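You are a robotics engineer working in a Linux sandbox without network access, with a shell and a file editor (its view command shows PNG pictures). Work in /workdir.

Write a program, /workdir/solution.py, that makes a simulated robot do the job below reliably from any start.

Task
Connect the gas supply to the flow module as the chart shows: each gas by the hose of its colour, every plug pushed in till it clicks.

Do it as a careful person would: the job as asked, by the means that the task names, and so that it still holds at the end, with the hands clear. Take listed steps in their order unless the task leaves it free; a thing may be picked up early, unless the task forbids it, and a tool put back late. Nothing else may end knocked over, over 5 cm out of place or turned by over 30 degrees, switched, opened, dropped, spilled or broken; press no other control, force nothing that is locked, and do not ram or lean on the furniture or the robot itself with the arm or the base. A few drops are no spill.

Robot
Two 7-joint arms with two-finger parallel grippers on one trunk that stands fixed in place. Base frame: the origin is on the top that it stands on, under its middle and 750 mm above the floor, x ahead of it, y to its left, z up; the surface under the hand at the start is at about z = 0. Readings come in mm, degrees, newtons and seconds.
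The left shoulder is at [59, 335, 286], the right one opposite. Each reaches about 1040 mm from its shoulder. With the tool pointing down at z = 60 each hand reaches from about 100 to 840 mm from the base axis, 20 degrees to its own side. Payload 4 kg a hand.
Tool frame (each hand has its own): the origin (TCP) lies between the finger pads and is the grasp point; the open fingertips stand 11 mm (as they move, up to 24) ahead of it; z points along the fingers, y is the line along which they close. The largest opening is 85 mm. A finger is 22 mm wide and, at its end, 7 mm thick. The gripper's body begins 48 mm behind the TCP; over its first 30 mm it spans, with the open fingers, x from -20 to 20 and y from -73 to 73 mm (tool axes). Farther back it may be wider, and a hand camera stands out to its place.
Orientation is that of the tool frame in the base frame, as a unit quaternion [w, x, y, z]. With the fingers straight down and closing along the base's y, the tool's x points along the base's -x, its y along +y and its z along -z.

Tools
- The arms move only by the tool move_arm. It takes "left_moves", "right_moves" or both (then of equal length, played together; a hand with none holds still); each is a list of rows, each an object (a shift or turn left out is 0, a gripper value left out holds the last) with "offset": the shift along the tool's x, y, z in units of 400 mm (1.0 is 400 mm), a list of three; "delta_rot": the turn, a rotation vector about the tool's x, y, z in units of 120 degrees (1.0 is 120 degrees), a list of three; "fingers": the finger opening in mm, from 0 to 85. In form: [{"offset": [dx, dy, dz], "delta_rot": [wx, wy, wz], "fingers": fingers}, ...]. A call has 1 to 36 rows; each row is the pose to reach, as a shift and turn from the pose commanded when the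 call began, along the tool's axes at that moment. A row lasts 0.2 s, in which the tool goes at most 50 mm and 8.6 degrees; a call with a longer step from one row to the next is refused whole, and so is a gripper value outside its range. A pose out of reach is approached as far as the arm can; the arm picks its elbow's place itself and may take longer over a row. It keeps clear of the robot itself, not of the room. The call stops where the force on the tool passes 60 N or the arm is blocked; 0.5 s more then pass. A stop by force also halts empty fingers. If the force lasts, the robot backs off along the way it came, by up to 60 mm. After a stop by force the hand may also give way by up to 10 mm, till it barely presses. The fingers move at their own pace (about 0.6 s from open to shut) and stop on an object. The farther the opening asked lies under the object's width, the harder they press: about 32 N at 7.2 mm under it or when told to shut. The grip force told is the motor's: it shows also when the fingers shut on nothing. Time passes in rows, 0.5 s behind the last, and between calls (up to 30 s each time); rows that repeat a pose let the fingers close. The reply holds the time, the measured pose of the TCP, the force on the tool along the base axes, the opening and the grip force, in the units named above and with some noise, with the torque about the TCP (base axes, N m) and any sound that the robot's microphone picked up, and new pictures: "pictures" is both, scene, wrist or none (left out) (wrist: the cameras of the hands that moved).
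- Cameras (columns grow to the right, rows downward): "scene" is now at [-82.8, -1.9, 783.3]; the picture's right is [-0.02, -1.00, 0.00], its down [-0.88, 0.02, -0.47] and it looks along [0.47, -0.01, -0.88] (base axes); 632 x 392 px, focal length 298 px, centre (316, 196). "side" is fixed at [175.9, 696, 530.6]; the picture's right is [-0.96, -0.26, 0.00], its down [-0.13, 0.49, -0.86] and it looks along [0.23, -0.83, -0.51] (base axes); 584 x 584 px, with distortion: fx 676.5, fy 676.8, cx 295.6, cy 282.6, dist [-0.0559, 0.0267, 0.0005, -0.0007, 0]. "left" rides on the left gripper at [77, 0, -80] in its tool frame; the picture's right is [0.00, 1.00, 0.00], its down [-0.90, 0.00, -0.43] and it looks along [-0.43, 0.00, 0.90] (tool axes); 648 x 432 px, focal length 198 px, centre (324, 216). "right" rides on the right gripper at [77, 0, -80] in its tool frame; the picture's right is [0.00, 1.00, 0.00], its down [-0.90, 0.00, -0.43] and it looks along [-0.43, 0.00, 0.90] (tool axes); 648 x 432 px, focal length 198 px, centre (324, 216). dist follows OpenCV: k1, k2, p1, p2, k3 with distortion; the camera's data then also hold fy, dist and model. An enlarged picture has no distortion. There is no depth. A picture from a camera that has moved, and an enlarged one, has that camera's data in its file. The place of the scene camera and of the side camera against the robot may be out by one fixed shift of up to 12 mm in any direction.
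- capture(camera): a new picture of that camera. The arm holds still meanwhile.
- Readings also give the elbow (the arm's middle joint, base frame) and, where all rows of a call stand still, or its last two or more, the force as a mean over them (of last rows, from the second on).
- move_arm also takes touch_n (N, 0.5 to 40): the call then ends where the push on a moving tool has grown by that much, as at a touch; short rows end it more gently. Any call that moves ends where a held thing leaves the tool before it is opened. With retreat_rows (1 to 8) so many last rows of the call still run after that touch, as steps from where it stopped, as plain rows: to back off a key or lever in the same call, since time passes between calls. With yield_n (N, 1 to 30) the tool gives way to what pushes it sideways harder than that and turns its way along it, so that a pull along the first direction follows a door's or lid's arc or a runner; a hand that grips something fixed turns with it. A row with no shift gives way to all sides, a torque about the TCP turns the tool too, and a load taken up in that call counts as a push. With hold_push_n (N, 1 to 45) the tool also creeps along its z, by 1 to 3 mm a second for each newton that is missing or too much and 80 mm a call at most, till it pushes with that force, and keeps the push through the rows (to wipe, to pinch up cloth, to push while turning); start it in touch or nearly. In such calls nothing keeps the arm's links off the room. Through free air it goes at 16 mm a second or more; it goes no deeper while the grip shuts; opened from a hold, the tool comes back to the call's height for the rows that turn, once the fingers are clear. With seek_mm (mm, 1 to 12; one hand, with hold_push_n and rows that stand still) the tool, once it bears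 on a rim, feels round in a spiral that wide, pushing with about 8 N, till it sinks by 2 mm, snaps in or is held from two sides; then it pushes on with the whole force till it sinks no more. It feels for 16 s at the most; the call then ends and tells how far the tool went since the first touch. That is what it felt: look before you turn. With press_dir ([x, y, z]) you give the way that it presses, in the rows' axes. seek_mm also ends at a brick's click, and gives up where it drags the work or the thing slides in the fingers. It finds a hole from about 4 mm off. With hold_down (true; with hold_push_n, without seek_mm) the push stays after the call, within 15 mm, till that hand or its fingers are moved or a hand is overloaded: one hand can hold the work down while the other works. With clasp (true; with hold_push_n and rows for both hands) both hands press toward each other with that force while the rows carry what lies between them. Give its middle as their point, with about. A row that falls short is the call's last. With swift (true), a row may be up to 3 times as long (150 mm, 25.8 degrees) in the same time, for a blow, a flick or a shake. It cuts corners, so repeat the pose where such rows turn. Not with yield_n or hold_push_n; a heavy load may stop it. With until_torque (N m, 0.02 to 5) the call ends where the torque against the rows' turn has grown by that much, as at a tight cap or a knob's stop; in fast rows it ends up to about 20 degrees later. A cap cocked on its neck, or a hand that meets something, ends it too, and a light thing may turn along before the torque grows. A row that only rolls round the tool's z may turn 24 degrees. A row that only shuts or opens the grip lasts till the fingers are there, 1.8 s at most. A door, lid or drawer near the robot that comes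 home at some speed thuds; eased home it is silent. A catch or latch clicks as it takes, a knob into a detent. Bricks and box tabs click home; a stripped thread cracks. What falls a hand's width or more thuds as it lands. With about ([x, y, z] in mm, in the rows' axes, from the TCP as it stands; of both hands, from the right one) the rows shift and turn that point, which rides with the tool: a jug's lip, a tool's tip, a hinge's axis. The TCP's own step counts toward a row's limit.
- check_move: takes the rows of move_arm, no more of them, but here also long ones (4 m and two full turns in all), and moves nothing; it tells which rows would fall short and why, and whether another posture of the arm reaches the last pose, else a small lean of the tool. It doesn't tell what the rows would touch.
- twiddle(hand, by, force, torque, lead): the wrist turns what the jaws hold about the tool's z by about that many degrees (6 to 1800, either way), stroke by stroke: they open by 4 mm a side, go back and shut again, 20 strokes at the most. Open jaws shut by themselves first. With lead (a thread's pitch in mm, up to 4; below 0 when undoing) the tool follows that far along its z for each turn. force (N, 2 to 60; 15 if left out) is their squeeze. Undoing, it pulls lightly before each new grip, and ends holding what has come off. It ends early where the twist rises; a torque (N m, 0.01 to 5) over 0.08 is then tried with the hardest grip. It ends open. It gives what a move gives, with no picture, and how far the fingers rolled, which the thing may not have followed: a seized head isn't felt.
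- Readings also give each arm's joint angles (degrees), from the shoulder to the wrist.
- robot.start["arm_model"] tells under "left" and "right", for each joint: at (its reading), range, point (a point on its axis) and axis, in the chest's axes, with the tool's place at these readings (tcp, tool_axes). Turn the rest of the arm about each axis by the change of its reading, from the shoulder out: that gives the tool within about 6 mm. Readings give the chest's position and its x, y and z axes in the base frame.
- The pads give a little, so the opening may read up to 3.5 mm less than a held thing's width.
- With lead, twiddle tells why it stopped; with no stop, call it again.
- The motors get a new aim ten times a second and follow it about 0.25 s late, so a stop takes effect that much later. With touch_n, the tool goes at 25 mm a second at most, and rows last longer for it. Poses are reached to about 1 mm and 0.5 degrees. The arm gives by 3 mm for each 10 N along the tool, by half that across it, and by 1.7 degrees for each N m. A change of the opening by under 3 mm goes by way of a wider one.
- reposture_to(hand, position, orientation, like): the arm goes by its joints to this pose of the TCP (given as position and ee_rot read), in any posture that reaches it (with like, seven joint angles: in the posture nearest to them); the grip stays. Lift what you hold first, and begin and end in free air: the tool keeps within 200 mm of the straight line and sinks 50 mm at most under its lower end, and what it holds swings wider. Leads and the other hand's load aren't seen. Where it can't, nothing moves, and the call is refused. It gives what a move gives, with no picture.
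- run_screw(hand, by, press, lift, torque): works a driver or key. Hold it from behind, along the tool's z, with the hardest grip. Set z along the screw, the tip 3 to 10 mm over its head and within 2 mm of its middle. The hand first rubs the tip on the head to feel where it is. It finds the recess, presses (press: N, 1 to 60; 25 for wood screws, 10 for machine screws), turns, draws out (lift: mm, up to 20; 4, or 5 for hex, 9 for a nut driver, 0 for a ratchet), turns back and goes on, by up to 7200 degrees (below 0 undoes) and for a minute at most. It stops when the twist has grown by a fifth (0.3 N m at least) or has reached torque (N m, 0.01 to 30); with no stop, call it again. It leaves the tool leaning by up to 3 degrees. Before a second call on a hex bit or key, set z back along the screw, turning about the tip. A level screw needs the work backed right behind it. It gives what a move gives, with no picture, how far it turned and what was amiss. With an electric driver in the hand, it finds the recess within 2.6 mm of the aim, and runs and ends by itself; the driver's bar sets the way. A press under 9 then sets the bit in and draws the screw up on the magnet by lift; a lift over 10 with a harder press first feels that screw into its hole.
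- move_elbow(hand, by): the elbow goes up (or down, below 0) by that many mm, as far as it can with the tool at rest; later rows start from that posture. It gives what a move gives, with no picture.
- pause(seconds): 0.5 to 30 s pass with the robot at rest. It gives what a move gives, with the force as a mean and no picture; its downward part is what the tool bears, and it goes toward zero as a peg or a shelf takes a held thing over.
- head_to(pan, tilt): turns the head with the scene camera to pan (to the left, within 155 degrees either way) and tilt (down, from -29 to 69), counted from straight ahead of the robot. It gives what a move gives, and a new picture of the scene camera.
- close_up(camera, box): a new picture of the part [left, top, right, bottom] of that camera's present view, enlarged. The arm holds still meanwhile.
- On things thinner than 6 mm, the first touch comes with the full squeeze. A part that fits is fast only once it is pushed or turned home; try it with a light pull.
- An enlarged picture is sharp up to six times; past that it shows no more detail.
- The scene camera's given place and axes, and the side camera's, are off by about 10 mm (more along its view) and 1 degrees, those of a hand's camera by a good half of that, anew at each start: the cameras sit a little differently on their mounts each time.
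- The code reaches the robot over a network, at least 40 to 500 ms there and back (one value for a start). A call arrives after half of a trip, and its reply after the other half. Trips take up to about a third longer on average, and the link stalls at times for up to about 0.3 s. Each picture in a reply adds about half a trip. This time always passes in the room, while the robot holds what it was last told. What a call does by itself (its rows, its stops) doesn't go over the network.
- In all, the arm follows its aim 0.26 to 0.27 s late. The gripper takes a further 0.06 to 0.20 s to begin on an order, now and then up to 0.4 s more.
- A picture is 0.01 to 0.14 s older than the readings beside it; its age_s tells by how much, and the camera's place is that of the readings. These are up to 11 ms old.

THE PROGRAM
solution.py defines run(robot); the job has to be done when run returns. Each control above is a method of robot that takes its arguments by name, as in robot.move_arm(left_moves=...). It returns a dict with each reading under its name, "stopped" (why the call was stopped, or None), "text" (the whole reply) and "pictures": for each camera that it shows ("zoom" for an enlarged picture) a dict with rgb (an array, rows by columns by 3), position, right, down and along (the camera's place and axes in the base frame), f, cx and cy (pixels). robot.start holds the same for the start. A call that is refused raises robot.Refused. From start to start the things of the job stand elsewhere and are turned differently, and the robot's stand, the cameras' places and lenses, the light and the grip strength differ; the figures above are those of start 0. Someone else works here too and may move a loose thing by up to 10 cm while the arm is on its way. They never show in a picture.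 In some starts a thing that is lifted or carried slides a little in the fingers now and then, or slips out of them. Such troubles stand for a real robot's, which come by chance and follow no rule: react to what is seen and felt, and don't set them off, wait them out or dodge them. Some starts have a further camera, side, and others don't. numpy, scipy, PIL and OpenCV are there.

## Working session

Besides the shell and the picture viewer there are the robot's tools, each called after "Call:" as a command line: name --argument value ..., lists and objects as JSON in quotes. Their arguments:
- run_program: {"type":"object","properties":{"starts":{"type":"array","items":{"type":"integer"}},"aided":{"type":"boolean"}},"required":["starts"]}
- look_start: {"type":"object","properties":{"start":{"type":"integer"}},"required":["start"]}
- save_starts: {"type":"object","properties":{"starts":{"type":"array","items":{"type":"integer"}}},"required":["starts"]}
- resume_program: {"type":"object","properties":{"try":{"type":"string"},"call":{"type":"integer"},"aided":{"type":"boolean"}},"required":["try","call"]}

Start 0 reads:
clock: 0.0
left_position: [429.2, 165.2, 328.5]
left_ee_rot: [0.0, -0.001, 1.0, 0.0]
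left_ft_force: [-0.2, -0.6, 0.5]
left_moment: [0.01, -0.02, 0.03]
left_grip_width: 85.5
left_grip_force: 0.2
left_joint angles: [-11.4, 19.3, -49.3, 86.3, 14.7, 81.2, 141.4]
left_elbow: [190.7, 364.2, 686.8]
right_position: [434.9, -149.3, 307.1]
right_ee_rot: [0.0, 0.0, 1.0, 0.0]
right_ft_force: [-1.1, -1.1, 0.1]
right_moment: [0.05, 0.0, 0.0]
right_grip_width: 85.2
right_grip_force: 0.2
right_joint angles: [-4.7, 20.2, -42.6, 87.5, 13.8, 77.7, 140.9]
right_elbow: [200.4, -350.2, 682.1]
chest position: [0.2, 0.0, 285.8]
chest axes: [[1.0, 0.0004, 0.0], [-0.0004, 1.0, 0.0], [0.0, 0.0, 1.0]]
head pan, tilt: [-1.4, 61.9]
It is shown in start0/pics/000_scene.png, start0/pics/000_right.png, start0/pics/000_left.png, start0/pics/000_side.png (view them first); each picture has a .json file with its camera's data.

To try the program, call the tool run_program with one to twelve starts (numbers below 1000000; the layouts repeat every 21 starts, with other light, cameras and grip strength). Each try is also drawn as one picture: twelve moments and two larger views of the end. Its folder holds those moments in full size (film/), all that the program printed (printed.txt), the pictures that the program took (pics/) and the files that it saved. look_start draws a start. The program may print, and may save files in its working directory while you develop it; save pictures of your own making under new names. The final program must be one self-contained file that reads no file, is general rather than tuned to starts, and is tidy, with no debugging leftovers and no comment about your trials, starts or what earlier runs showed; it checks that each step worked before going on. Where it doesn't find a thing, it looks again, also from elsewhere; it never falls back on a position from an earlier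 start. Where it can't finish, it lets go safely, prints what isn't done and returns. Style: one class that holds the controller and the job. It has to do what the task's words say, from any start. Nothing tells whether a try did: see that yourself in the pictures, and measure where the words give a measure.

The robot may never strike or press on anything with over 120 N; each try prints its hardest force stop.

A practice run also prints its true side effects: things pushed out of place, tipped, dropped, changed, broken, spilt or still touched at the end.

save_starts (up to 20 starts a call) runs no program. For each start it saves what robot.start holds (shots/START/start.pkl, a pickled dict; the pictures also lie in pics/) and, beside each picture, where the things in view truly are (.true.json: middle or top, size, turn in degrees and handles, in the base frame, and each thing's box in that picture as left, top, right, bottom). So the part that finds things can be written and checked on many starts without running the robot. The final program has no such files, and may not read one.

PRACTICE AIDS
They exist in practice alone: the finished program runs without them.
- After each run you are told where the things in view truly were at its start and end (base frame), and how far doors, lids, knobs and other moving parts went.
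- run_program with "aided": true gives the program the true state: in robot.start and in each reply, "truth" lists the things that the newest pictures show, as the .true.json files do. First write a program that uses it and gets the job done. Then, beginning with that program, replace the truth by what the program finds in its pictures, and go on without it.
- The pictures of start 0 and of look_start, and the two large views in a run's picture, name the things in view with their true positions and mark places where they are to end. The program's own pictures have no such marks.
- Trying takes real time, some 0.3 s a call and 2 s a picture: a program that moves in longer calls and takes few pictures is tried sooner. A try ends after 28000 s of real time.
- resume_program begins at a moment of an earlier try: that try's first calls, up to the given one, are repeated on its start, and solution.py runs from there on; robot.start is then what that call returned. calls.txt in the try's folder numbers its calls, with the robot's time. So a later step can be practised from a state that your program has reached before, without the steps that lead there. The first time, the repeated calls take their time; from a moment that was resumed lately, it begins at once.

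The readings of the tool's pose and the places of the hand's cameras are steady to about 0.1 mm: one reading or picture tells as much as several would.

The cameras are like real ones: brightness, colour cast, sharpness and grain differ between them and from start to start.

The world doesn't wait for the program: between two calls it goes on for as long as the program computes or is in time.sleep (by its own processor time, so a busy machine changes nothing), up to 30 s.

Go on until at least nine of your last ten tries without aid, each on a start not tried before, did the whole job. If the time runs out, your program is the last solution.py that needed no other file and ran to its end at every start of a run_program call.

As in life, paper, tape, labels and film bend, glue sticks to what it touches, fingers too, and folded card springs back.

```bash
cd /workdir; ls -laR . | head -50; cat start0/pics/*.json; nproc; free -g; python3 -V
```

```text
.:
total 16
drwxr-xr-x  4 agent agent 4096 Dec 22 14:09 .
drwxr-xr-x 22 root  root  4096 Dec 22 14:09 ..
drwxr-xr-x  2 agent agent 4096 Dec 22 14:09 pics
drwxr-xr-x  3 agent agent 4096 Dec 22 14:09 start0

./pics:
total 8
drwxr-xr-x 2 agent agent 4096 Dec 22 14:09 .
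drwxr-xr-x 4 agent agent 4096 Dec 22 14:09 ..

./start0:
total 12
drwxr-xr-x 3 agent agent 4096 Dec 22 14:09 .
drwxr-xr-x 4 agent agent 4096 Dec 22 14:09 ..
drwxr-xr-x 2 agent agent 4096 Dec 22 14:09 pics

./start0/pics:
total 1716
drwxr-xr-x 2 agent agent   4096 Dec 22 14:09 .
drwxr-xr-x 3 agent agent   4096 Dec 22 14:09 ..
-rw-r--r-- 1 agent agent    190 Jan  1  1970 000_left.json
-rw-r--r-- 1 agent agent 412861 Jan  1  1970 000_left.png
-rw-r--r-- 1 agent agent    190 Jan  1  1970 000_right.json
-rw-r--r-- 1 agent agent 435582 Jan  1  1970 000_right.png
-rw-r--r-- 1 agent agent    194 Jan  1  1970 000_scene.json
-rw-r--r-- 1 agent agent 343961 Jan  1  1970 000_scene.png
-rw-r--r-- 1 agent agent    275 Jan  1  1970 000_side.json
-rw-r--r-- 1 agent agent 533109 Jan  1  1970 000_side.png
{"position": [352.7, 166.3, 408.6], "right": [-0.0004, 1.0, 0.0008], "down": [0.9026, -0.0, 0.4306], "along": [0.4306, 0.0009, -0.9026], "f": 198.3, "cx": 324.0, "cy": 216.0, "age_s": 0.101}{"position": [359.9, -149.9, 387.3], "right": [-0.0004, 1.0, 0.0008], "down": [0.9028, 0.0, 0.4302], "along": [0.4302, 0.0009, -0.9028], "f": 198.3, "cx": 324.0, "cy": 216.0, "age_s": 0.102}{"position": [-82.8, -1.9, 783.3], "right": [-0.0246, -0.9997, 0.0], "down": [-0.8817, 0.0217, -0.4712], "along": [0.4711, -0.0116, -0.882], "f": 298.4, "cx": 316.0, "cy": 196.0, "age_s": 0.133}{"position": [175.9, 696.0, 530.6], "right": [-0.9646, -0.2637, 0.0], "down": [-0.1333, 0.4877, -0.8628], "along": [0.2275, -0.8322, -0.5056], "f": 676.5, "cx": 295.6, "cy": 282.6, "fy": 676.8, "dist": [-0.0559, 0.0267, 0.0005, -0.0007, 0], "model": "radial", "age_s": 0.127}2
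               total        used        free      shared  buff/cache   available
Mem:               3           0           3           0           0           3
Swap:              0           0           0
Python 3.13.15
```

View /workdir/start0/pics/000_scene.png

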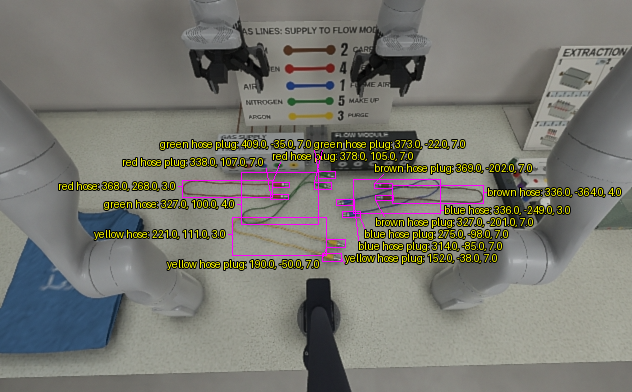

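View /workdir/start0/pics/000_right.png

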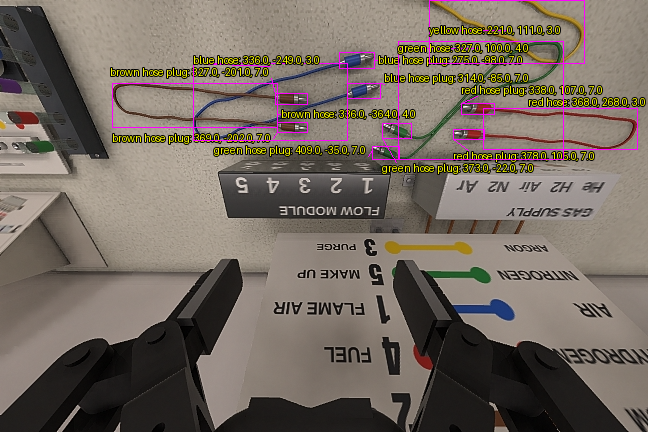

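View /workdir/start0/pics/000_left.png

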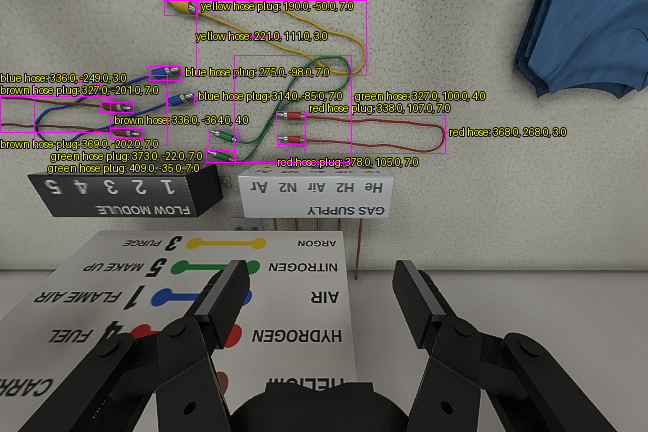

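View /workdir/start0/pics/000_side.png

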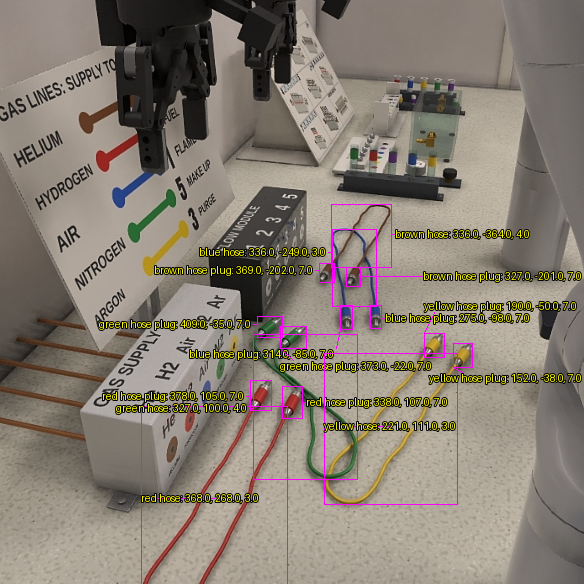

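Call:
save_starts --starts '[0,1,2,3,4,5,6,7,8,9,10,11,12,13,14,15,16,17,18,19]'

```text
shots/0: start.pkl, pics/000_scene.true.json, pics/000_right.true.json, pics/000_left.true.json, pics/000_side.true.json
shots/1: start.pkl, pics/000_scene.true.json, pics/000_right.true.json, pics/000_left.true.json, pics/000_side.true.json
shots/2: start.pkl, pics/000_scene.true.json, pics/000_right.true.json, pics/000_left.true.json, pics/000_side.true.json
shots/3: start.pkl, pics/000_scene.true.json, pics/000_right.true.json, pics/000_left.true.json, pics/000_side.true.json
shots/4: start.pkl, pics/000_scene.true.json, pics/000_right.true.json, pics/000_left.true.json, pics/000_side.true.json
shots/5: start.pkl, pics/000_scene.true.json, pics/000_right.true.json, pics/000_left.true.json, pics/000_side.true.json
shots/6: start.pkl, pics/000_scene.true.json, pics/000_right.true.json, pics/000_left.true.json, pics/000_side.true.json
shots/7: start.pkl, pics/000_scene.true.json, pics/000_right.true.json, pics/000_left.true.json, pics/000_side.true.json
shots/8: start.pkl, pics/000_scene.true.json, pics/000_right.true.json, pics/000_left.true.json, pics/000_side.true.json
shots/9: start.pkl, pics/000_scene.true.json, pics/000_right.true.json, pics/000_left.true.json, pics/000_side.true.json
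shots/10: start.pkl, pics/000_scene.true.json, pics/000_right.true.json, pics/000_left.true.json, pics/000_side.true.json
shots/11: start.pkl, pics/000_scene.true.json, pics/000_right.true.json, pics/000_left.true.json, pics/000_side.true.json
shots/12: start.pkl, pics/000_scene.true.json, pics/000_right.true.json, pics/000_left.true.json, pics/000_side.true.json
shots/13: start.pkl, pics/000_scene.true.json, pics/000_right.true.json, pics/000_left.true.json, pics/000_side.true.json
shots/14: start.pkl, pics/000_scene.true.json, pics/000_right.true.json, pics/000_left.true.json, pics/000_side.true.json
shots/15: start.pkl, pics/000_scene.true.json, pics/000_right.true.json, pics/000_left.true.json, pics/000_side.true.json
shots/16: start.pkl, pics/000_scene.true.json, pics/000_right.true.json, pics/000_left.true.json, pics/000_side.true.json
shots/17: start.pkl, pics/000_scene.true.json, pics/000_right.true.json, pics/000_left.true.json, pics/000_side.true.json
shots/18: start.pkl, pics/000_scene.true.json, pics/000_right.true.json, pics/000_left.true.json, pics/000_side.true.json
shots/19: start.pkl, pics/000_scene.true.json, pics/000_right.true.json, pics/000_left.true.json, pics/000_side.true.json
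```

Call:
save_starts --starts '[20,21,22,23,24,25,26,27,28,29,30,31,32,33,34,35,36,37,38,39]'

```text
start 20: the simulator could not run this start; take another
shots/21: start.pkl, pics/000_scene.true.json, pics/000_right.true.json, pics/000_left.true.json, pics/000_side.true.json
shots/22: start.pkl, pics/000_scene.true.json, pics/000_right.true.json, pics/000_left.true.json, pics/000_side.true.json
shots/23: start.pkl, pics/000_scene.true.json, pics/000_right.true.json, pics/000_left.true.json, pics/000_side.true.json
shots/24: start.pkl, pics/000_scene.true.json, pics/000_right.true.json, pics/000_left.true.json, pics/000_side.true.json
shots/25: start.pkl, pics/000_scene.true.json, pics/000_right.true.json, pics/000_left.true.json, pics/000_side.true.json
shots/26: start.pkl, pics/000_scene.true.json, pics/000_right.true.json, pics/000_left.true.json, pics/000_side.true.json
shots/27: start.pkl, pics/000_scene.true.json, pics/000_right.true.json, pics/000_left.true.json, pics/000_side.true.json
shots/28: start.pkl, pics/000_scene.true.json, pics/000_right.true.json, pics/000_left.true.json, pics/000_side.true.json
shots/29: start.pkl, pics/000_scene.true.json, pics/000_right.true.json, pics/000_left.true.json, pics/000_side.true.json
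shots/30: start.pkl, pics/000_scene.true.json, pics/000_right.true.json, pics/000_left.true.json, pics/000_side.true.json
shots/31: start.pkl, pics/000_scene.true.json, pics/000_right.true.json, pics/000_left.true.json, pics/000_side.true.json
shots/32: start.pkl, pics/000_scene.true.json, pics/000_right.true.json, pics/000_left.true.json, pics/000_side.true.json
shots/33: start.pkl, pics/000_scene.true.json, pics/000_right.true.json, pics/000_left.true.json, pics/000_side.true.json
shots/34: start.pkl, pics/000_scene.true.json, pics/000_right.true.json, pics/000_left.true.json, pics/000_side.true.json
shots/35: start.pkl, pics/000_scene.true.json, pics/000_right.true.json, pics/000_left.true.json, pics/000_side.true.json
shots/36: start.pkl, pics/000_scene.true.json, pics/000_right.true.json, pics/000_left.true.json, pics/000_side.true.json
shots/37: start.pkl, pics/000_scene.true.json, pics/000_right.true.json, pics/000_left.true.json, pics/000_side.true.json
shots/38: start.pkl, pics/000_scene.true.json, pics/000_right.true.json, pics/000_left.true.json, pics/000_side.true.json
shots/39: start.pkl, pics/000_scene.true.json, pics/000_right.true.json, pics/000_left.true.json, pics/000_side.true.json
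```

```bash
cd /workdir; ls shots/0 shots/0/pics shots/1/pics; cat shots/0/pics/000_scene.true.json; echo; cat shots/0/pics/000_side.true.json; python3 -c "
import pickle
d=pickle.load(open('shots/0/start.pkl','rb'))
for k,v in d.items():
    if k=='pictures':
        for c,p in v.items(): print(c,{a:(b if a!='rgb' else b.shape) for a,b in p.items()})
    else: print(k,repr(v))
"; pip list 2>/dev/null; fc-list | head -30
```

```text
shots/0:
pics
start.pkl

shots/0/pics:
000_left.json
000_left.png
000_left.true.json
000_right.json
000_right.png
000_right.true.json
000_scene.json
000_scene.png
000_scene.true.json
000_side.json
000_side.png
000_side.true.json

shots/1/pics:
000_left.json
000_left.png
000_left.true.json
000_right.json
000_right.png
000_right.true.json
000_scene.json
000_scene.png
000_scene.true.json
000_side.json
000_side.png
000_side.true.json
{"time_s": 0.0, "things": [{"name": "brown hose", "centre": [336.0, -364.0, 4.0], "corners": [[314.0, -488.0, 2.0], [341.0, -490.0, 2.0], [367.0, -226.0, 7.0], [325.0, -225.0, 7.0]], "top_z": 8.0, "box": [392, 185, 483, 203]}, {"name": "brown hose plug", "centre": [327.0, -201.0, 7.0], "size": [14.0, 14.0, 52.0], "yaw": -58.0, "tilt": 89, "foot_top_z": [0.0, 15.0], "box": [375, 195, 393, 200]}, {"name": "brown hose plug", "centre": [369.0, -202.0, 7.0], "size": [14.0, 14.0, 52.0], "yaw": -30.0, "tilt": 89, "foot_top_z": [0.0, 15.0], "box": [374, 183, 392, 188]}, {"name": "red hose", "centre": [368.0, 268.0, 3.0], "corners": [[340.0, 131.0, 7.0], [380.0, 129.0, 7.0], [391.0, 391.0, 2.0], [362.0, 392.0, 2.0]], "top_z": 7.0, "box": [182, 180, 272, 197]}, {"name": "red hose plug", "centre": [338.0, 107.0, 7.0], "size": [14.0, 14.0, 52.0], "yaw": -3.0, "tilt": 90, "foot_top_z": [0.0, 14.0], "box": [270, 194, 288, 199]},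 {"name": "red hose plug", "centre": [378.0, 105.0, 7.0], "size": [14.0, 14.0, 52.0], "yaw": -3.0, "tilt": 90, "foot_top_z": [0.0, 14.0], "box": [272, 182, 289, 187]}, {"name": "blue hose", "centre": [336.0, -249.0, 3.0], "corners": [[280.0, -122.0, 7.0], [358.0, -370.0, 2.0], [386.0, -363.0, 2.0], [320.0, -108.0, 7.0]], "top_z": 7.0, "box": [353, 179, 440, 213]}, {"name": "blue hose plug", "centre": [275.0, -98.0, 7.0], "size": [14.0, 14.0, 52.0], "yaw": 11.0, "tilt": 90, "foot_top_z": [0.0, 14.0], "box": [342, 211, 360, 217]}, {"name": "blue hose plug", "centre": [314.0, -85.0, 7.0], "size": [14.0, 14.0, 52.0], "yaw": 16.0, "tilt": 90, "foot_top_z": [0.0, 14.0], "box": [336, 199, 354, 205]}, {"name": "green hose", "centre": [327.0, 100.0, 4.0], "corners": [[254.0, 193.0, 8.0], [417.0, -12.0, 7.0], [419.0, -8.0, 7.0], [277.0, 210.0, 6.0]], "top_z": 8.0, "box": [241, 172, 318, 224]}, {"name": "green hose plug", "centre": [373.0, -22.0, 7.0], "size": [14.0, 14.0, 52.0], "yaw": -19.0, "tilt": 90, "foot_top_z": [-1.0, 15.0], "box": [314, 182, 331, 189]}, {"name": "green hose plug", "centre": [409.0, -35.0, 7.0], "size": [14.0, 14.0, 52.0], "yaw": 160.0, "tilt": 90, "foot_top_z": [0.0, 14.0], "box": [318, 171, 335, 178]}, {"name": "yellow hose", "centre": [221.0, 111.0, 3.0], "corners": [[159.0, -15.0, 7.0], [197.0, -27.0, 7.0], [273.0, 219.0, 2.0], [240.0, 231.0, 2.0]], "top_z": 7.0, "box": [232, 217, 326, 255]}, {"name": "yellow hose plug", "centre": [152.0, -38.0, 7.0], "size": [14.0, 14.0, 52.0], "yaw": 162.0, "tilt": 90, "foot_top_z": [0.0, 14.0], "box": [322, 253, 341, 261]}, {"name": "yellow hose plug", "centre": [190.0, -50.0, 7.0], "size": [14.0, 14.0, 52.0], "yaw": 162.0, "tilt": 90, "foot_top_z": [0.0, 14.0], "box": [326, 239, 345, 247]}]}
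{"time_s": 0.0, "things": [{"name": "brown hose", "centre": [336.0, -364.0, 4.0], "corners": [[314.0, -488.0, 2.0], [341.0, -490.0, 2.0], [367.0, -226.0, 7.0], [325.0, -225.0, 7.0]], "top_z": 8.0, "box": [331, 204, 391, 267]}, {"name": "brown hose plug", "centre": [327.0, -201.0, 7.0], "size": [14.0, 14.0, 52.0], "yaw": -58.0, "tilt": 89, "foot_top_z": [0.0, 15.0], "box": [346, 267, 360, 286]}, {"name": "brown hose plug", "centre": [369.0, -202.0, 7.0], "size": [14.0, 14.0, 52.0], "yaw": -30.0, "tilt": 89, "foot_top_z": [0.0, 15.0], "box": [319, 263, 334, 282]}, {"name": "red hose", "centre": [368.0, 268.0, 3.0], "corners": [[340.0, 131.0, 7.0], [380.0, 129.0, 7.0], [391.0, 391.0, 2.0], [362.0, 392.0, 2.0]], "top_z": 7.0, "box": [141, 406, 287, 587]}, {"name": "red hose plug", "centre": [338.0, 107.0, 7.0], "size": [14.0, 14.0, 52.0], "yaw": -3.0, "tilt": 90, "foot_top_z": [0.0, 14.0], "box": [282, 386, 302, 418]}, {"name": "red hose plug", "centre": [378.0, 105.0, 7.0], "size": [14.0, 14.0, 52.0], "yaw": -3.0, "tilt": 90, "foot_top_z": [0.0, 14.0], "box": [250, 380, 271, 410]}, {"name": "blue hose", "centre": [336.0, -249.0, 3.0], "corners": [[280.0, -122.0, 7.0], [358.0, -370.0, 2.0], [386.0, -363.0, 2.0], [320.0, -108.0, 7.0]], "top_z": 7.0, "box": [332, 229, 376, 306]}, {"name": "blue hose plug", "centre": [275.0, -98.0, 7.0], "size": [14.0, 14.0, 52.0], "yaw": 11.0, "tilt": 90, "foot_top_z": [0.0, 14.0], "box": [370, 305, 381, 328]}, {"name": "blue hose plug", "centre": [314.0, -85.0, 7.0], "size": [14.0, 14.0, 52.0], "yaw": 16.0, "tilt": 90, "foot_top_z": [0.0, 14.0], "box": [340, 305, 352, 329]}, {"name": "green hose", "centre": [327.0, 100.0, 4.0], "corners": [[254.0, 193.0, 8.0], [417.0, -12.0, 7.0], [419.0, -8.0, 7.0], [277.0, 210.0, 6.0]], "top_z": 8.0, "box":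 [253, 334, 357, 479]}, {"name": "green hose plug", "centre": [373.0, -22.0, 7.0], "size": [14.0, 14.0, 52.0], "yaw": -19.0, "tilt": 90, "foot_top_z": [-1.0, 15.0], "box": [280, 326, 306, 348]}, {"name": "green hose plug", "centre": [409.0, -35.0, 7.0], "size": [14.0, 14.0, 52.0], "yaw": 160.0, "tilt": 90, "foot_top_z": [0.0, 14.0], "box": [257, 316, 282, 337]}, {"name": "yellow hose", "centre": [221.0, 111.0, 3.0], "corners": [[159.0, -15.0, 7.0], [197.0, -27.0, 7.0], [273.0, 219.0, 2.0], [240.0, 231.0, 2.0]], "top_z": 7.0, "box": [324, 353, 457, 504]}, {"name": "yellow hose plug", "centre": [152.0, -38.0, 7.0], "size": [14.0, 14.0, 52.0], "yaw": 162.0, "tilt": 90, "foot_top_z": [0.0, 14.0], "box": [453, 343, 472, 367]}, {"name": "yellow hose plug", "centre": [190.0, -50.0, 7.0], "size": [14.0, 14.0, 52.0], "yaw": 162.0, "tilt": 90, "foot_top_z": [0.0, 14.0], "box": [424, 333, 444, 357]}]}stopped None
text 'clock: 0.0\nleft_position: [429.2, 165.2, 328.5]\nleft_ee_rot: [0.0, -0.001, 1.0, 0.0]\nleft_ft_force: [-0.2, -0.6, 0.5]\nleft_moment: [0.01, -0.02, 0.03]\nleft_grip_width: 85.5\nleft_grip_force: 0.2\nleft_joint angles: [-11.4, 19.3, -49.3, 86.3, 14.7, 81.2, 141.4]\nleft_elbow: [190.7, 364.2, 686.8]\nright_position: [434.9, -149.3, 307.1]\nright_ee_rot: [0.0, 0.0, 1.0, 0.0]\nright_ft_force: [-1.1, -1.1, 0.1]\nright_moment: [0.05, 0.0, 0.0]\nright_grip_width: 85.2\nright_grip_force: 0.2\nright_joint angles: [-4.7, 20.2, -42.6, 87.5, 13.8, 77.7, 140.9]\nright_elbow: [200.4, -350.2, 682.1]\nchest position: [0.2, 0.0, 285.8]\nchest axes: [[1.0, 0.0004, 0.0], [-0.0004, 1.0, 0.0], [0.0, 0.0, 1.0]]\nhead pan, tilt: [-1.4, 61.9]'
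clock 0.0
left_position [429.2, 165.2, 328.5]
left_ee_rot [0.0, -0.001, 1.0, 0.0]
left_ft_force [-0.2, -0.6, 0.5]
left_moment [0.01, -0.02, 0.03]
left_grip_width 85.5
left_grip_force 0.2
left_joint angles [-11.4, 19.3, -49.3, 86.3, 14.7, 81.2, 141.4]
left_elbow [190.7, 364.2, 686.8]
right_position [434.9, -149.3, 307.1]
right_ee_rot [0.0, 0.0, 1.0, 0.0]
right_ft_force [-1.1, -1.1, 0.1]
right_moment [0.05, 0.0, 0.0]
right_grip_width 85.2
right_grip_force 0.2
right_joint angles [-4.7, 20.2, -42.6, 87.5, 13.8, 77.7, 140.9]
right_elbow [200.4, -350.2, 682.1]
chest position [0.2, 0.0, 285.8]
chest axes [[1.0, 0.0004, 0.0], [-0.0004, 1.0, 0.0], [0.0, 0.0, 1.0]]
head pan, tilt [-1.4, 61.9]
scene {'position': array([-82.8,  -1.9, 783.3]), 'right': array([-0.0246, -0.9997,  0.    ]), 'down': array([-0.8817,  0.0217, -0.4712]), 'along': array([ 0.4711, -0.0116, -0.882 ]), 'f': 298.4, 'cx': 316.0, 'cy': 196.0, 'age_s': 0.133, 'rgb': (392, 632, 3)}
right {'position': array([ 359.9, -149.9,  387.3]), 'right': array([-4.e-04,  1.e+00,  8.e-04]), 'down': array([0.9028, 0.    , 0.4302]), 'along': array([ 4.302e-01,  9.000e-04, -9.028e-01]), 'f': 198.3, 'cx': 324.0, 'cy': 216.0, 'age_s': 0.102, 'rgb': (432, 648, 3)}
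left {'position': array([352.7, 166.3, 408.6]), 'right': array([-4.e-04,  1.e+00,  8.e-04]), 'down': array([ 0.9026, -0.    ,  0.4306]), 'along': array([ 4.306e-01,  9.000e-04, -9.026e-01]), 'f': 198.3, 'cx': 324.0, 'cy': 216.0, 'age_s': 0.101, 'rgb': (432, 648, 3)}
side {'position': array([175.9, 696. , 530.6]), 'right': array([-0.9646, -0.2637,  0.    ]), 'down': array([-0.1333,  0.4877, -0.8628]), 'along': array([ 0.2275, -0.8322, -0.5056]), 'f': 676.5, 'cx': 295.6, 'cy': 282.6, 'fy': 676.8, 'dist': array([-0.0559,  0.0267,  0.0005, -0.0007,  0.    ]), 'model': 'radial', 'age_s': 0.127, 'rgb': (584, 584, 3)}
arm_model {'left': {'at': [-11.41, 19.28, -49.34, 86.28, 14.68, 81.15, 141.38], 'range': [[-175.0, 175.0], [-126.0, 126.0], [-175.0, 175.0], [2.0, 145.0], [-175.0, 175.0], [-117.0, 117.0], [-175.0, 175.0]], 'point': [[60.0, 330.0, -128.3], [58.9, 335.3, 0.0], [125.8, 355.3, 198.6], [190.2, 364.0, 398.8], [347.5, 230.6, 368.4], [429.2, 165.1, 352.1], [429.2, 165.0, 184.7]], 'axis': [[0.0, 0.0, -1.0], [-0.1978, 0.9802, 0.0], [0.3237, 0.0653, 0.9439], [0.573, 0.7803, -0.2505], [0.7723, -0.6164, -0.1534], [0.6238, 0.7816, 0.0], [0.0002, -0.0002, -1.0]], 'slides': [False, False, False, False, False, False, False], 'tcp': [429.2, 164.9, 42.6], 'tool_axes': [[-1.0, -0.0005, -0.0002], [-0.0005, 1.0, -0.0002], [0.0002, -0.0002, -1.0]]}, 'right': {'at': [-4.68, 20.21, -42.58, 87.49, 13.85, 77.69, 140.93], 'range': [[-175.0, 175.0], [-126.0, 126.0], [-175.0, 175.0], [2.0, 145.0], [-175.0, 175.0], [-117.0, 117.0], [-175.0, 175.0]], 'point': [[60.0, -330.0, -128.3], [59.6, -335.4, 0.0], [131.5, -347.6, 197.5], [200.3, -348.6, 396.4], [354.7, -215.1, 353.4], [434.9, -149.7, 330.9], [434.8, -149.6, 163.4]], 'axis': [[0.0, 0.0, 1.0], [0.0816, 0.9967, 0.0], [-0.3444, 0.0282, -0.9384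], [-0.5728, 0.7857, 0.2338], [-0.7582, -0.6162, 0.2131], [-0.6307, 0.7761, 0.0], [0.0, 0.0, 1.0]], 'slides': [False, False, False, False, False, False, False], 'tcp': [434.8, -149.6, 21.4], 'tool_axes': [[-1.0, -0.0005, 0.0], [-0.0005, 1.0, 0.0], [0.0, 0.0, -1.0]]}}bash: fc-list: command not found
```

View /tmp/m0.png

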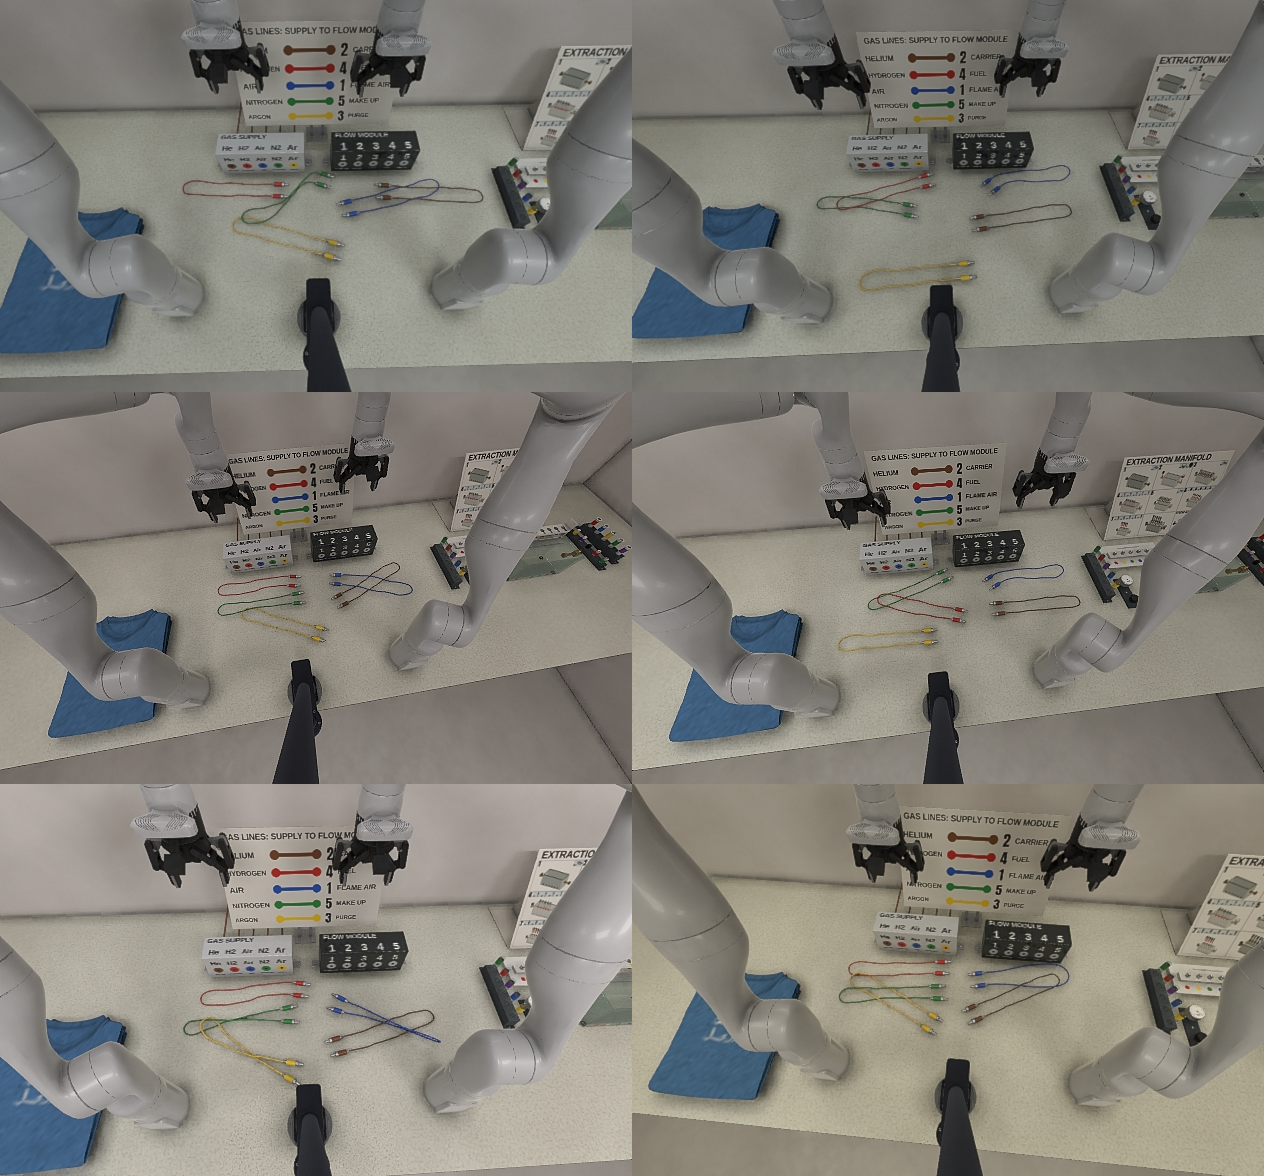

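View /tmp/m1.png

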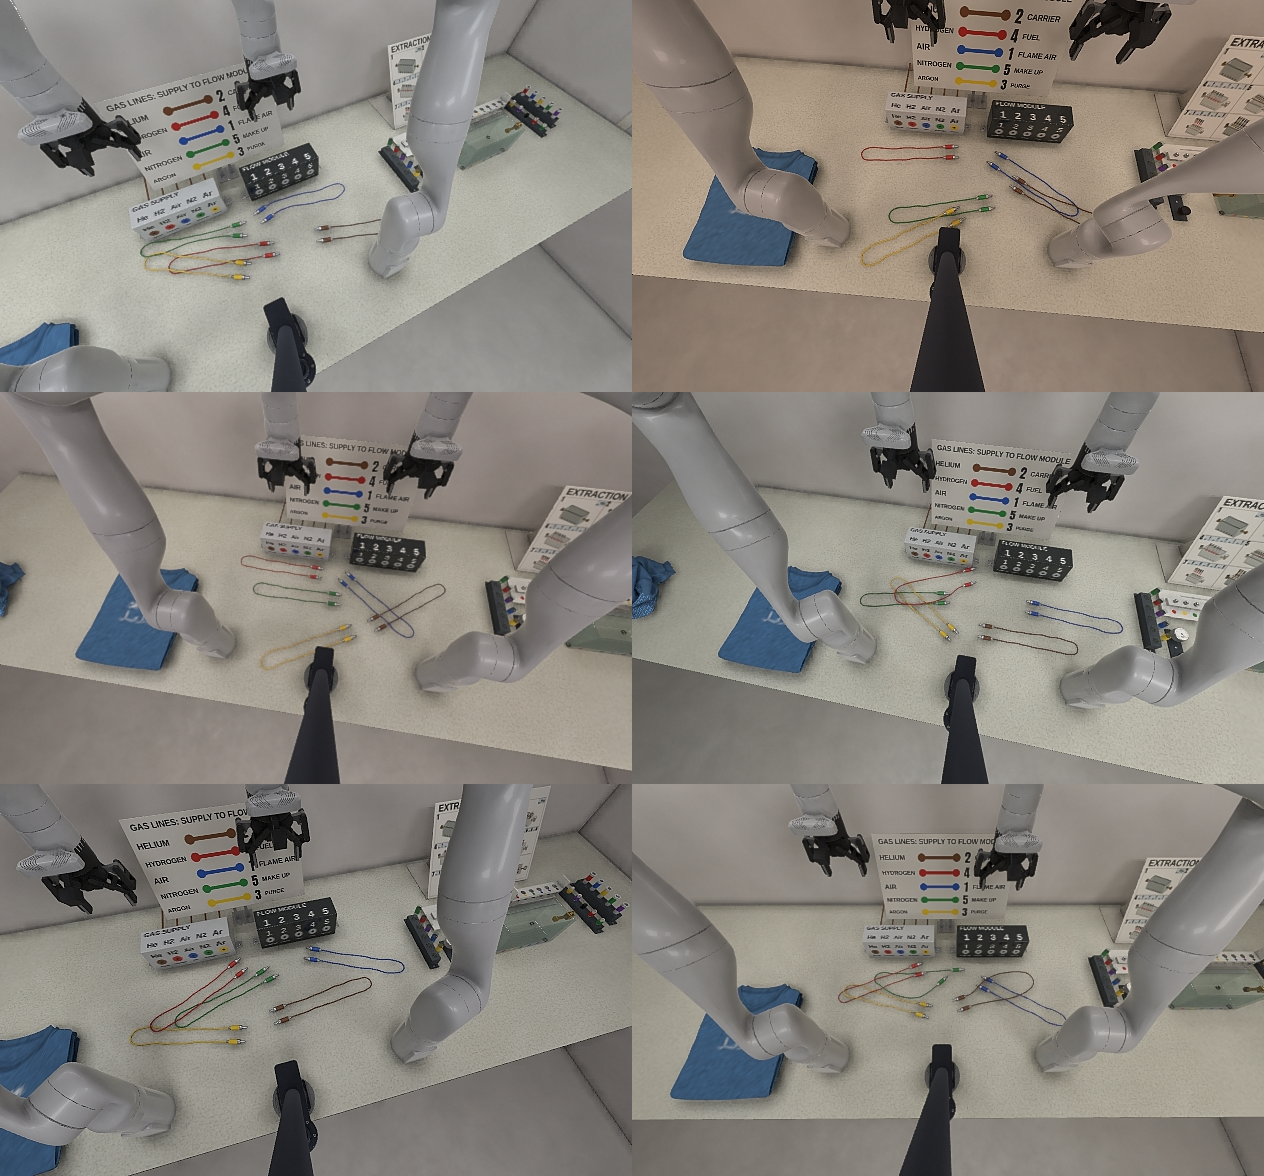

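View /tmp/m2.png

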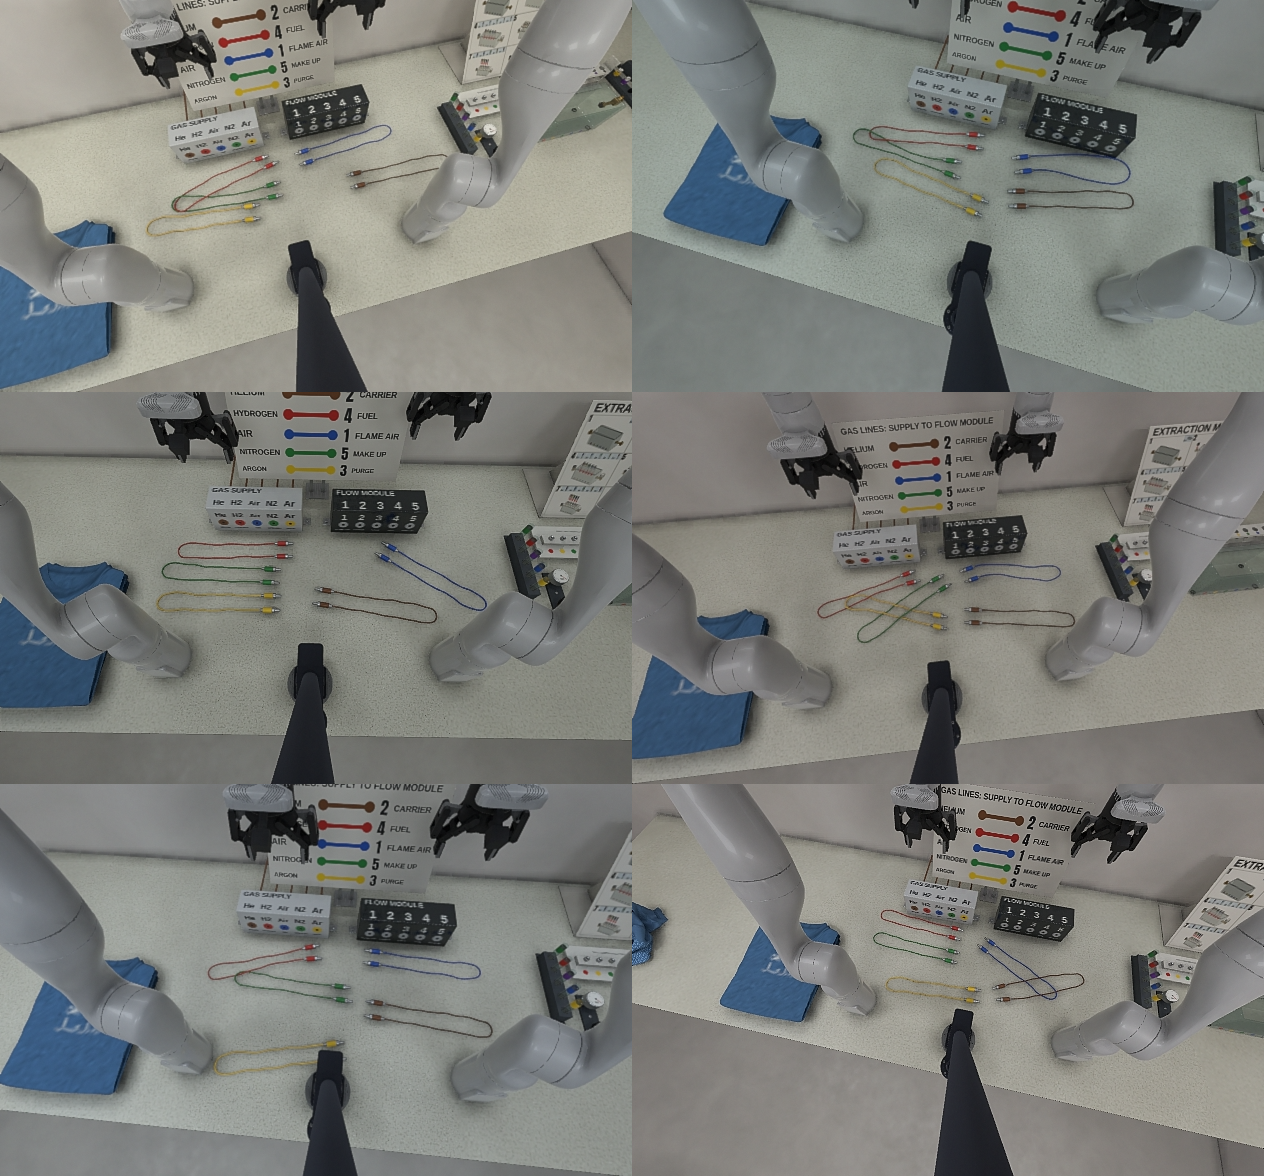

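View /tmp/m3.png

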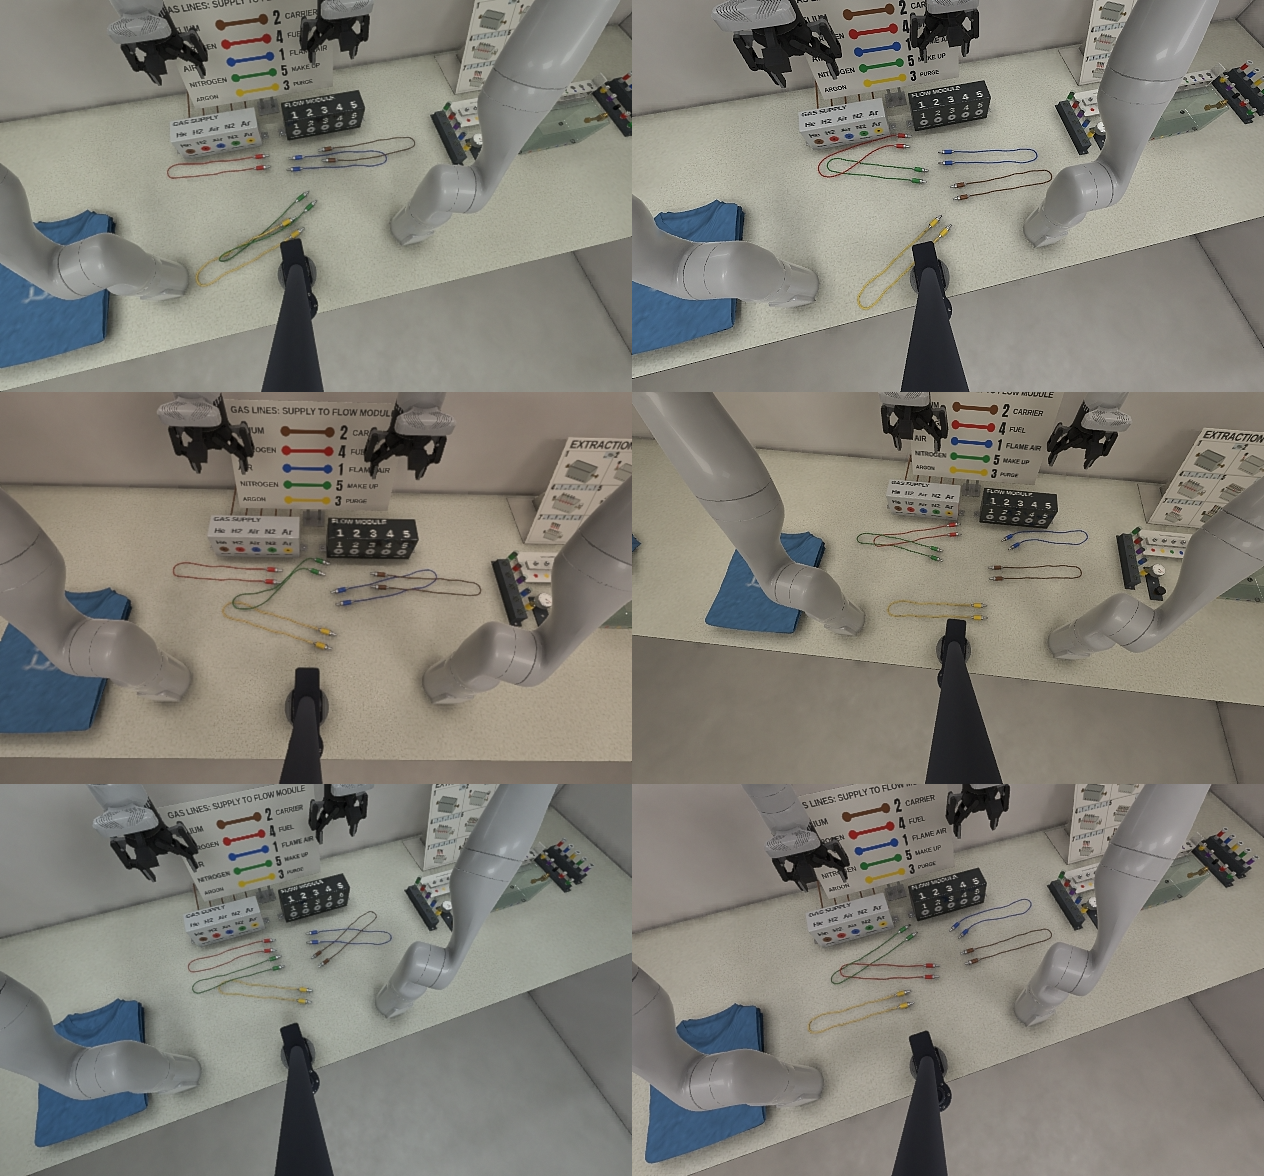

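```bash
mkdir -p /workdir/dev && cd /workdir && cat > dev/base.py <<'EOF'
import numpy as np, cv2, pickle
from scipy.spatial.transform import Rotation as Rot
def quat(q): return Rot.from_quat([q[1],q[2],q[3],q[0]]).as_matrix()
DOWN=np.diag([-1.,1.,-1.])
def ori(yaw=0,tilt=0):
    return Rot.from_euler('z',yaw,degrees=True).as_matrix()@Rot.from_euler('y',-tilt,degrees=True).as_matrix()@DOWN
class B:
    def __init__(s,robot):
        s.r=robot; s.last=robot.start; s.n=0
    def pose(s,h): return np.array(s.last[h+'_position']),quat(s.last[h+'_ee_rot'])
    def rows(s,h,p,R,step=40,fingers=None):
        p0,R0=s.pose(h)
        d=R0.T@(np.array(p,float)-p0); w=Rot.from_matrix(R0.T@R).as_rotvec(degrees=True)
        n=int(max(1,np.ceil(np.linalg.norm(d)/step),np.ceil(np.linalg.norm(w)/8)))
        out=[]
        for i in range(1,n+1):
            r={'offset':(d*i/n/400).tolist(),'delta_rot':(w*i/n/120).tolist()}
            if fingers is not None: r['fingers']=fingers
            out.append(r)
        return out
    def go(s,h,p,R,step=40,fingers=None,**k):
        s.last=s.r.move_arm(**{h+'_moves':s.rows(h,p,R,step,fingers)},**k)
        print(h,'go',np.round(p,1),'->',s.last[h+'_position'],s.last[h+'_ee_rot'],s.last[h+'_joint angles'],s.last['stopped'],s.last[h+'_ft_force'],s.last[h+'_grip_width'])
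        return s.last
    def save(s,name,pic):
        pickle.dump(pic,open(name+'.pkl','wb'))
        cv2.imwrite(name+'.png',pic['rgb'][:,:,::-1])
    def cap(s,cam,name):
        r=s.r.capture(camera=cam); s.save(name,r['pictures'][cam]); return r
    def zoom(s,cam,box,name):
        r=s.r.close_up(camera=cam,box=box); s.save(name,r['pictures']['zoom']); print(name,box,{k:(v if k!='rgb' else v.shape) for k,v in r['pictures']['zoom'].items()}); return r
EOF
cat > dev/e1.py <<'EOF'
def run(robot):
    b=B(robot)
    b.go('right',[350,-330,300],ori())
    b.go('left',[350,330,300],ori())
    print(b.last['text'])
    r=b.cap('scene','scene'); print(r['text']); print(r.keys())
    r=b.zoom('scene',[200,0,440,180],'z_scene1'); print(r['text'])
    b.zoom('scene',[205,115,315,185],'z_scene2')
    b.zoom('scene',[320,115,430,185],'z_scene3')
    b.zoom('side',[80,270,260,520],'z_side')
    b.zoom('side',[230,350,330,450],'z_side2')
    b.go('left',[350,100,150],ori())
    b.cap('left','l1')
    b.go('left',[340,100,70],ori(0,15))
    b.cap('left','l2')
    b.zoom('left',[216,144,432,288],'l2z')
    b.go('left',[340,-100,70],ori(0,15))
    b.cap('left','l3')
    b.zoom('left',[216,144,432,288],'l3z')
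    b.go('left',[338,107,50],ori(0,0))
    b.cap('left','l4')
    b.zoom('left',[216,108,432,252],'l4z')
    b.go('left',[300,0,250],ori(0,20))
    b.cap('left','l5')
    b.cap('side','s5')
EOF
cat dev/base.py dev/e1.py > solution.py
```

```text
(no output)
```

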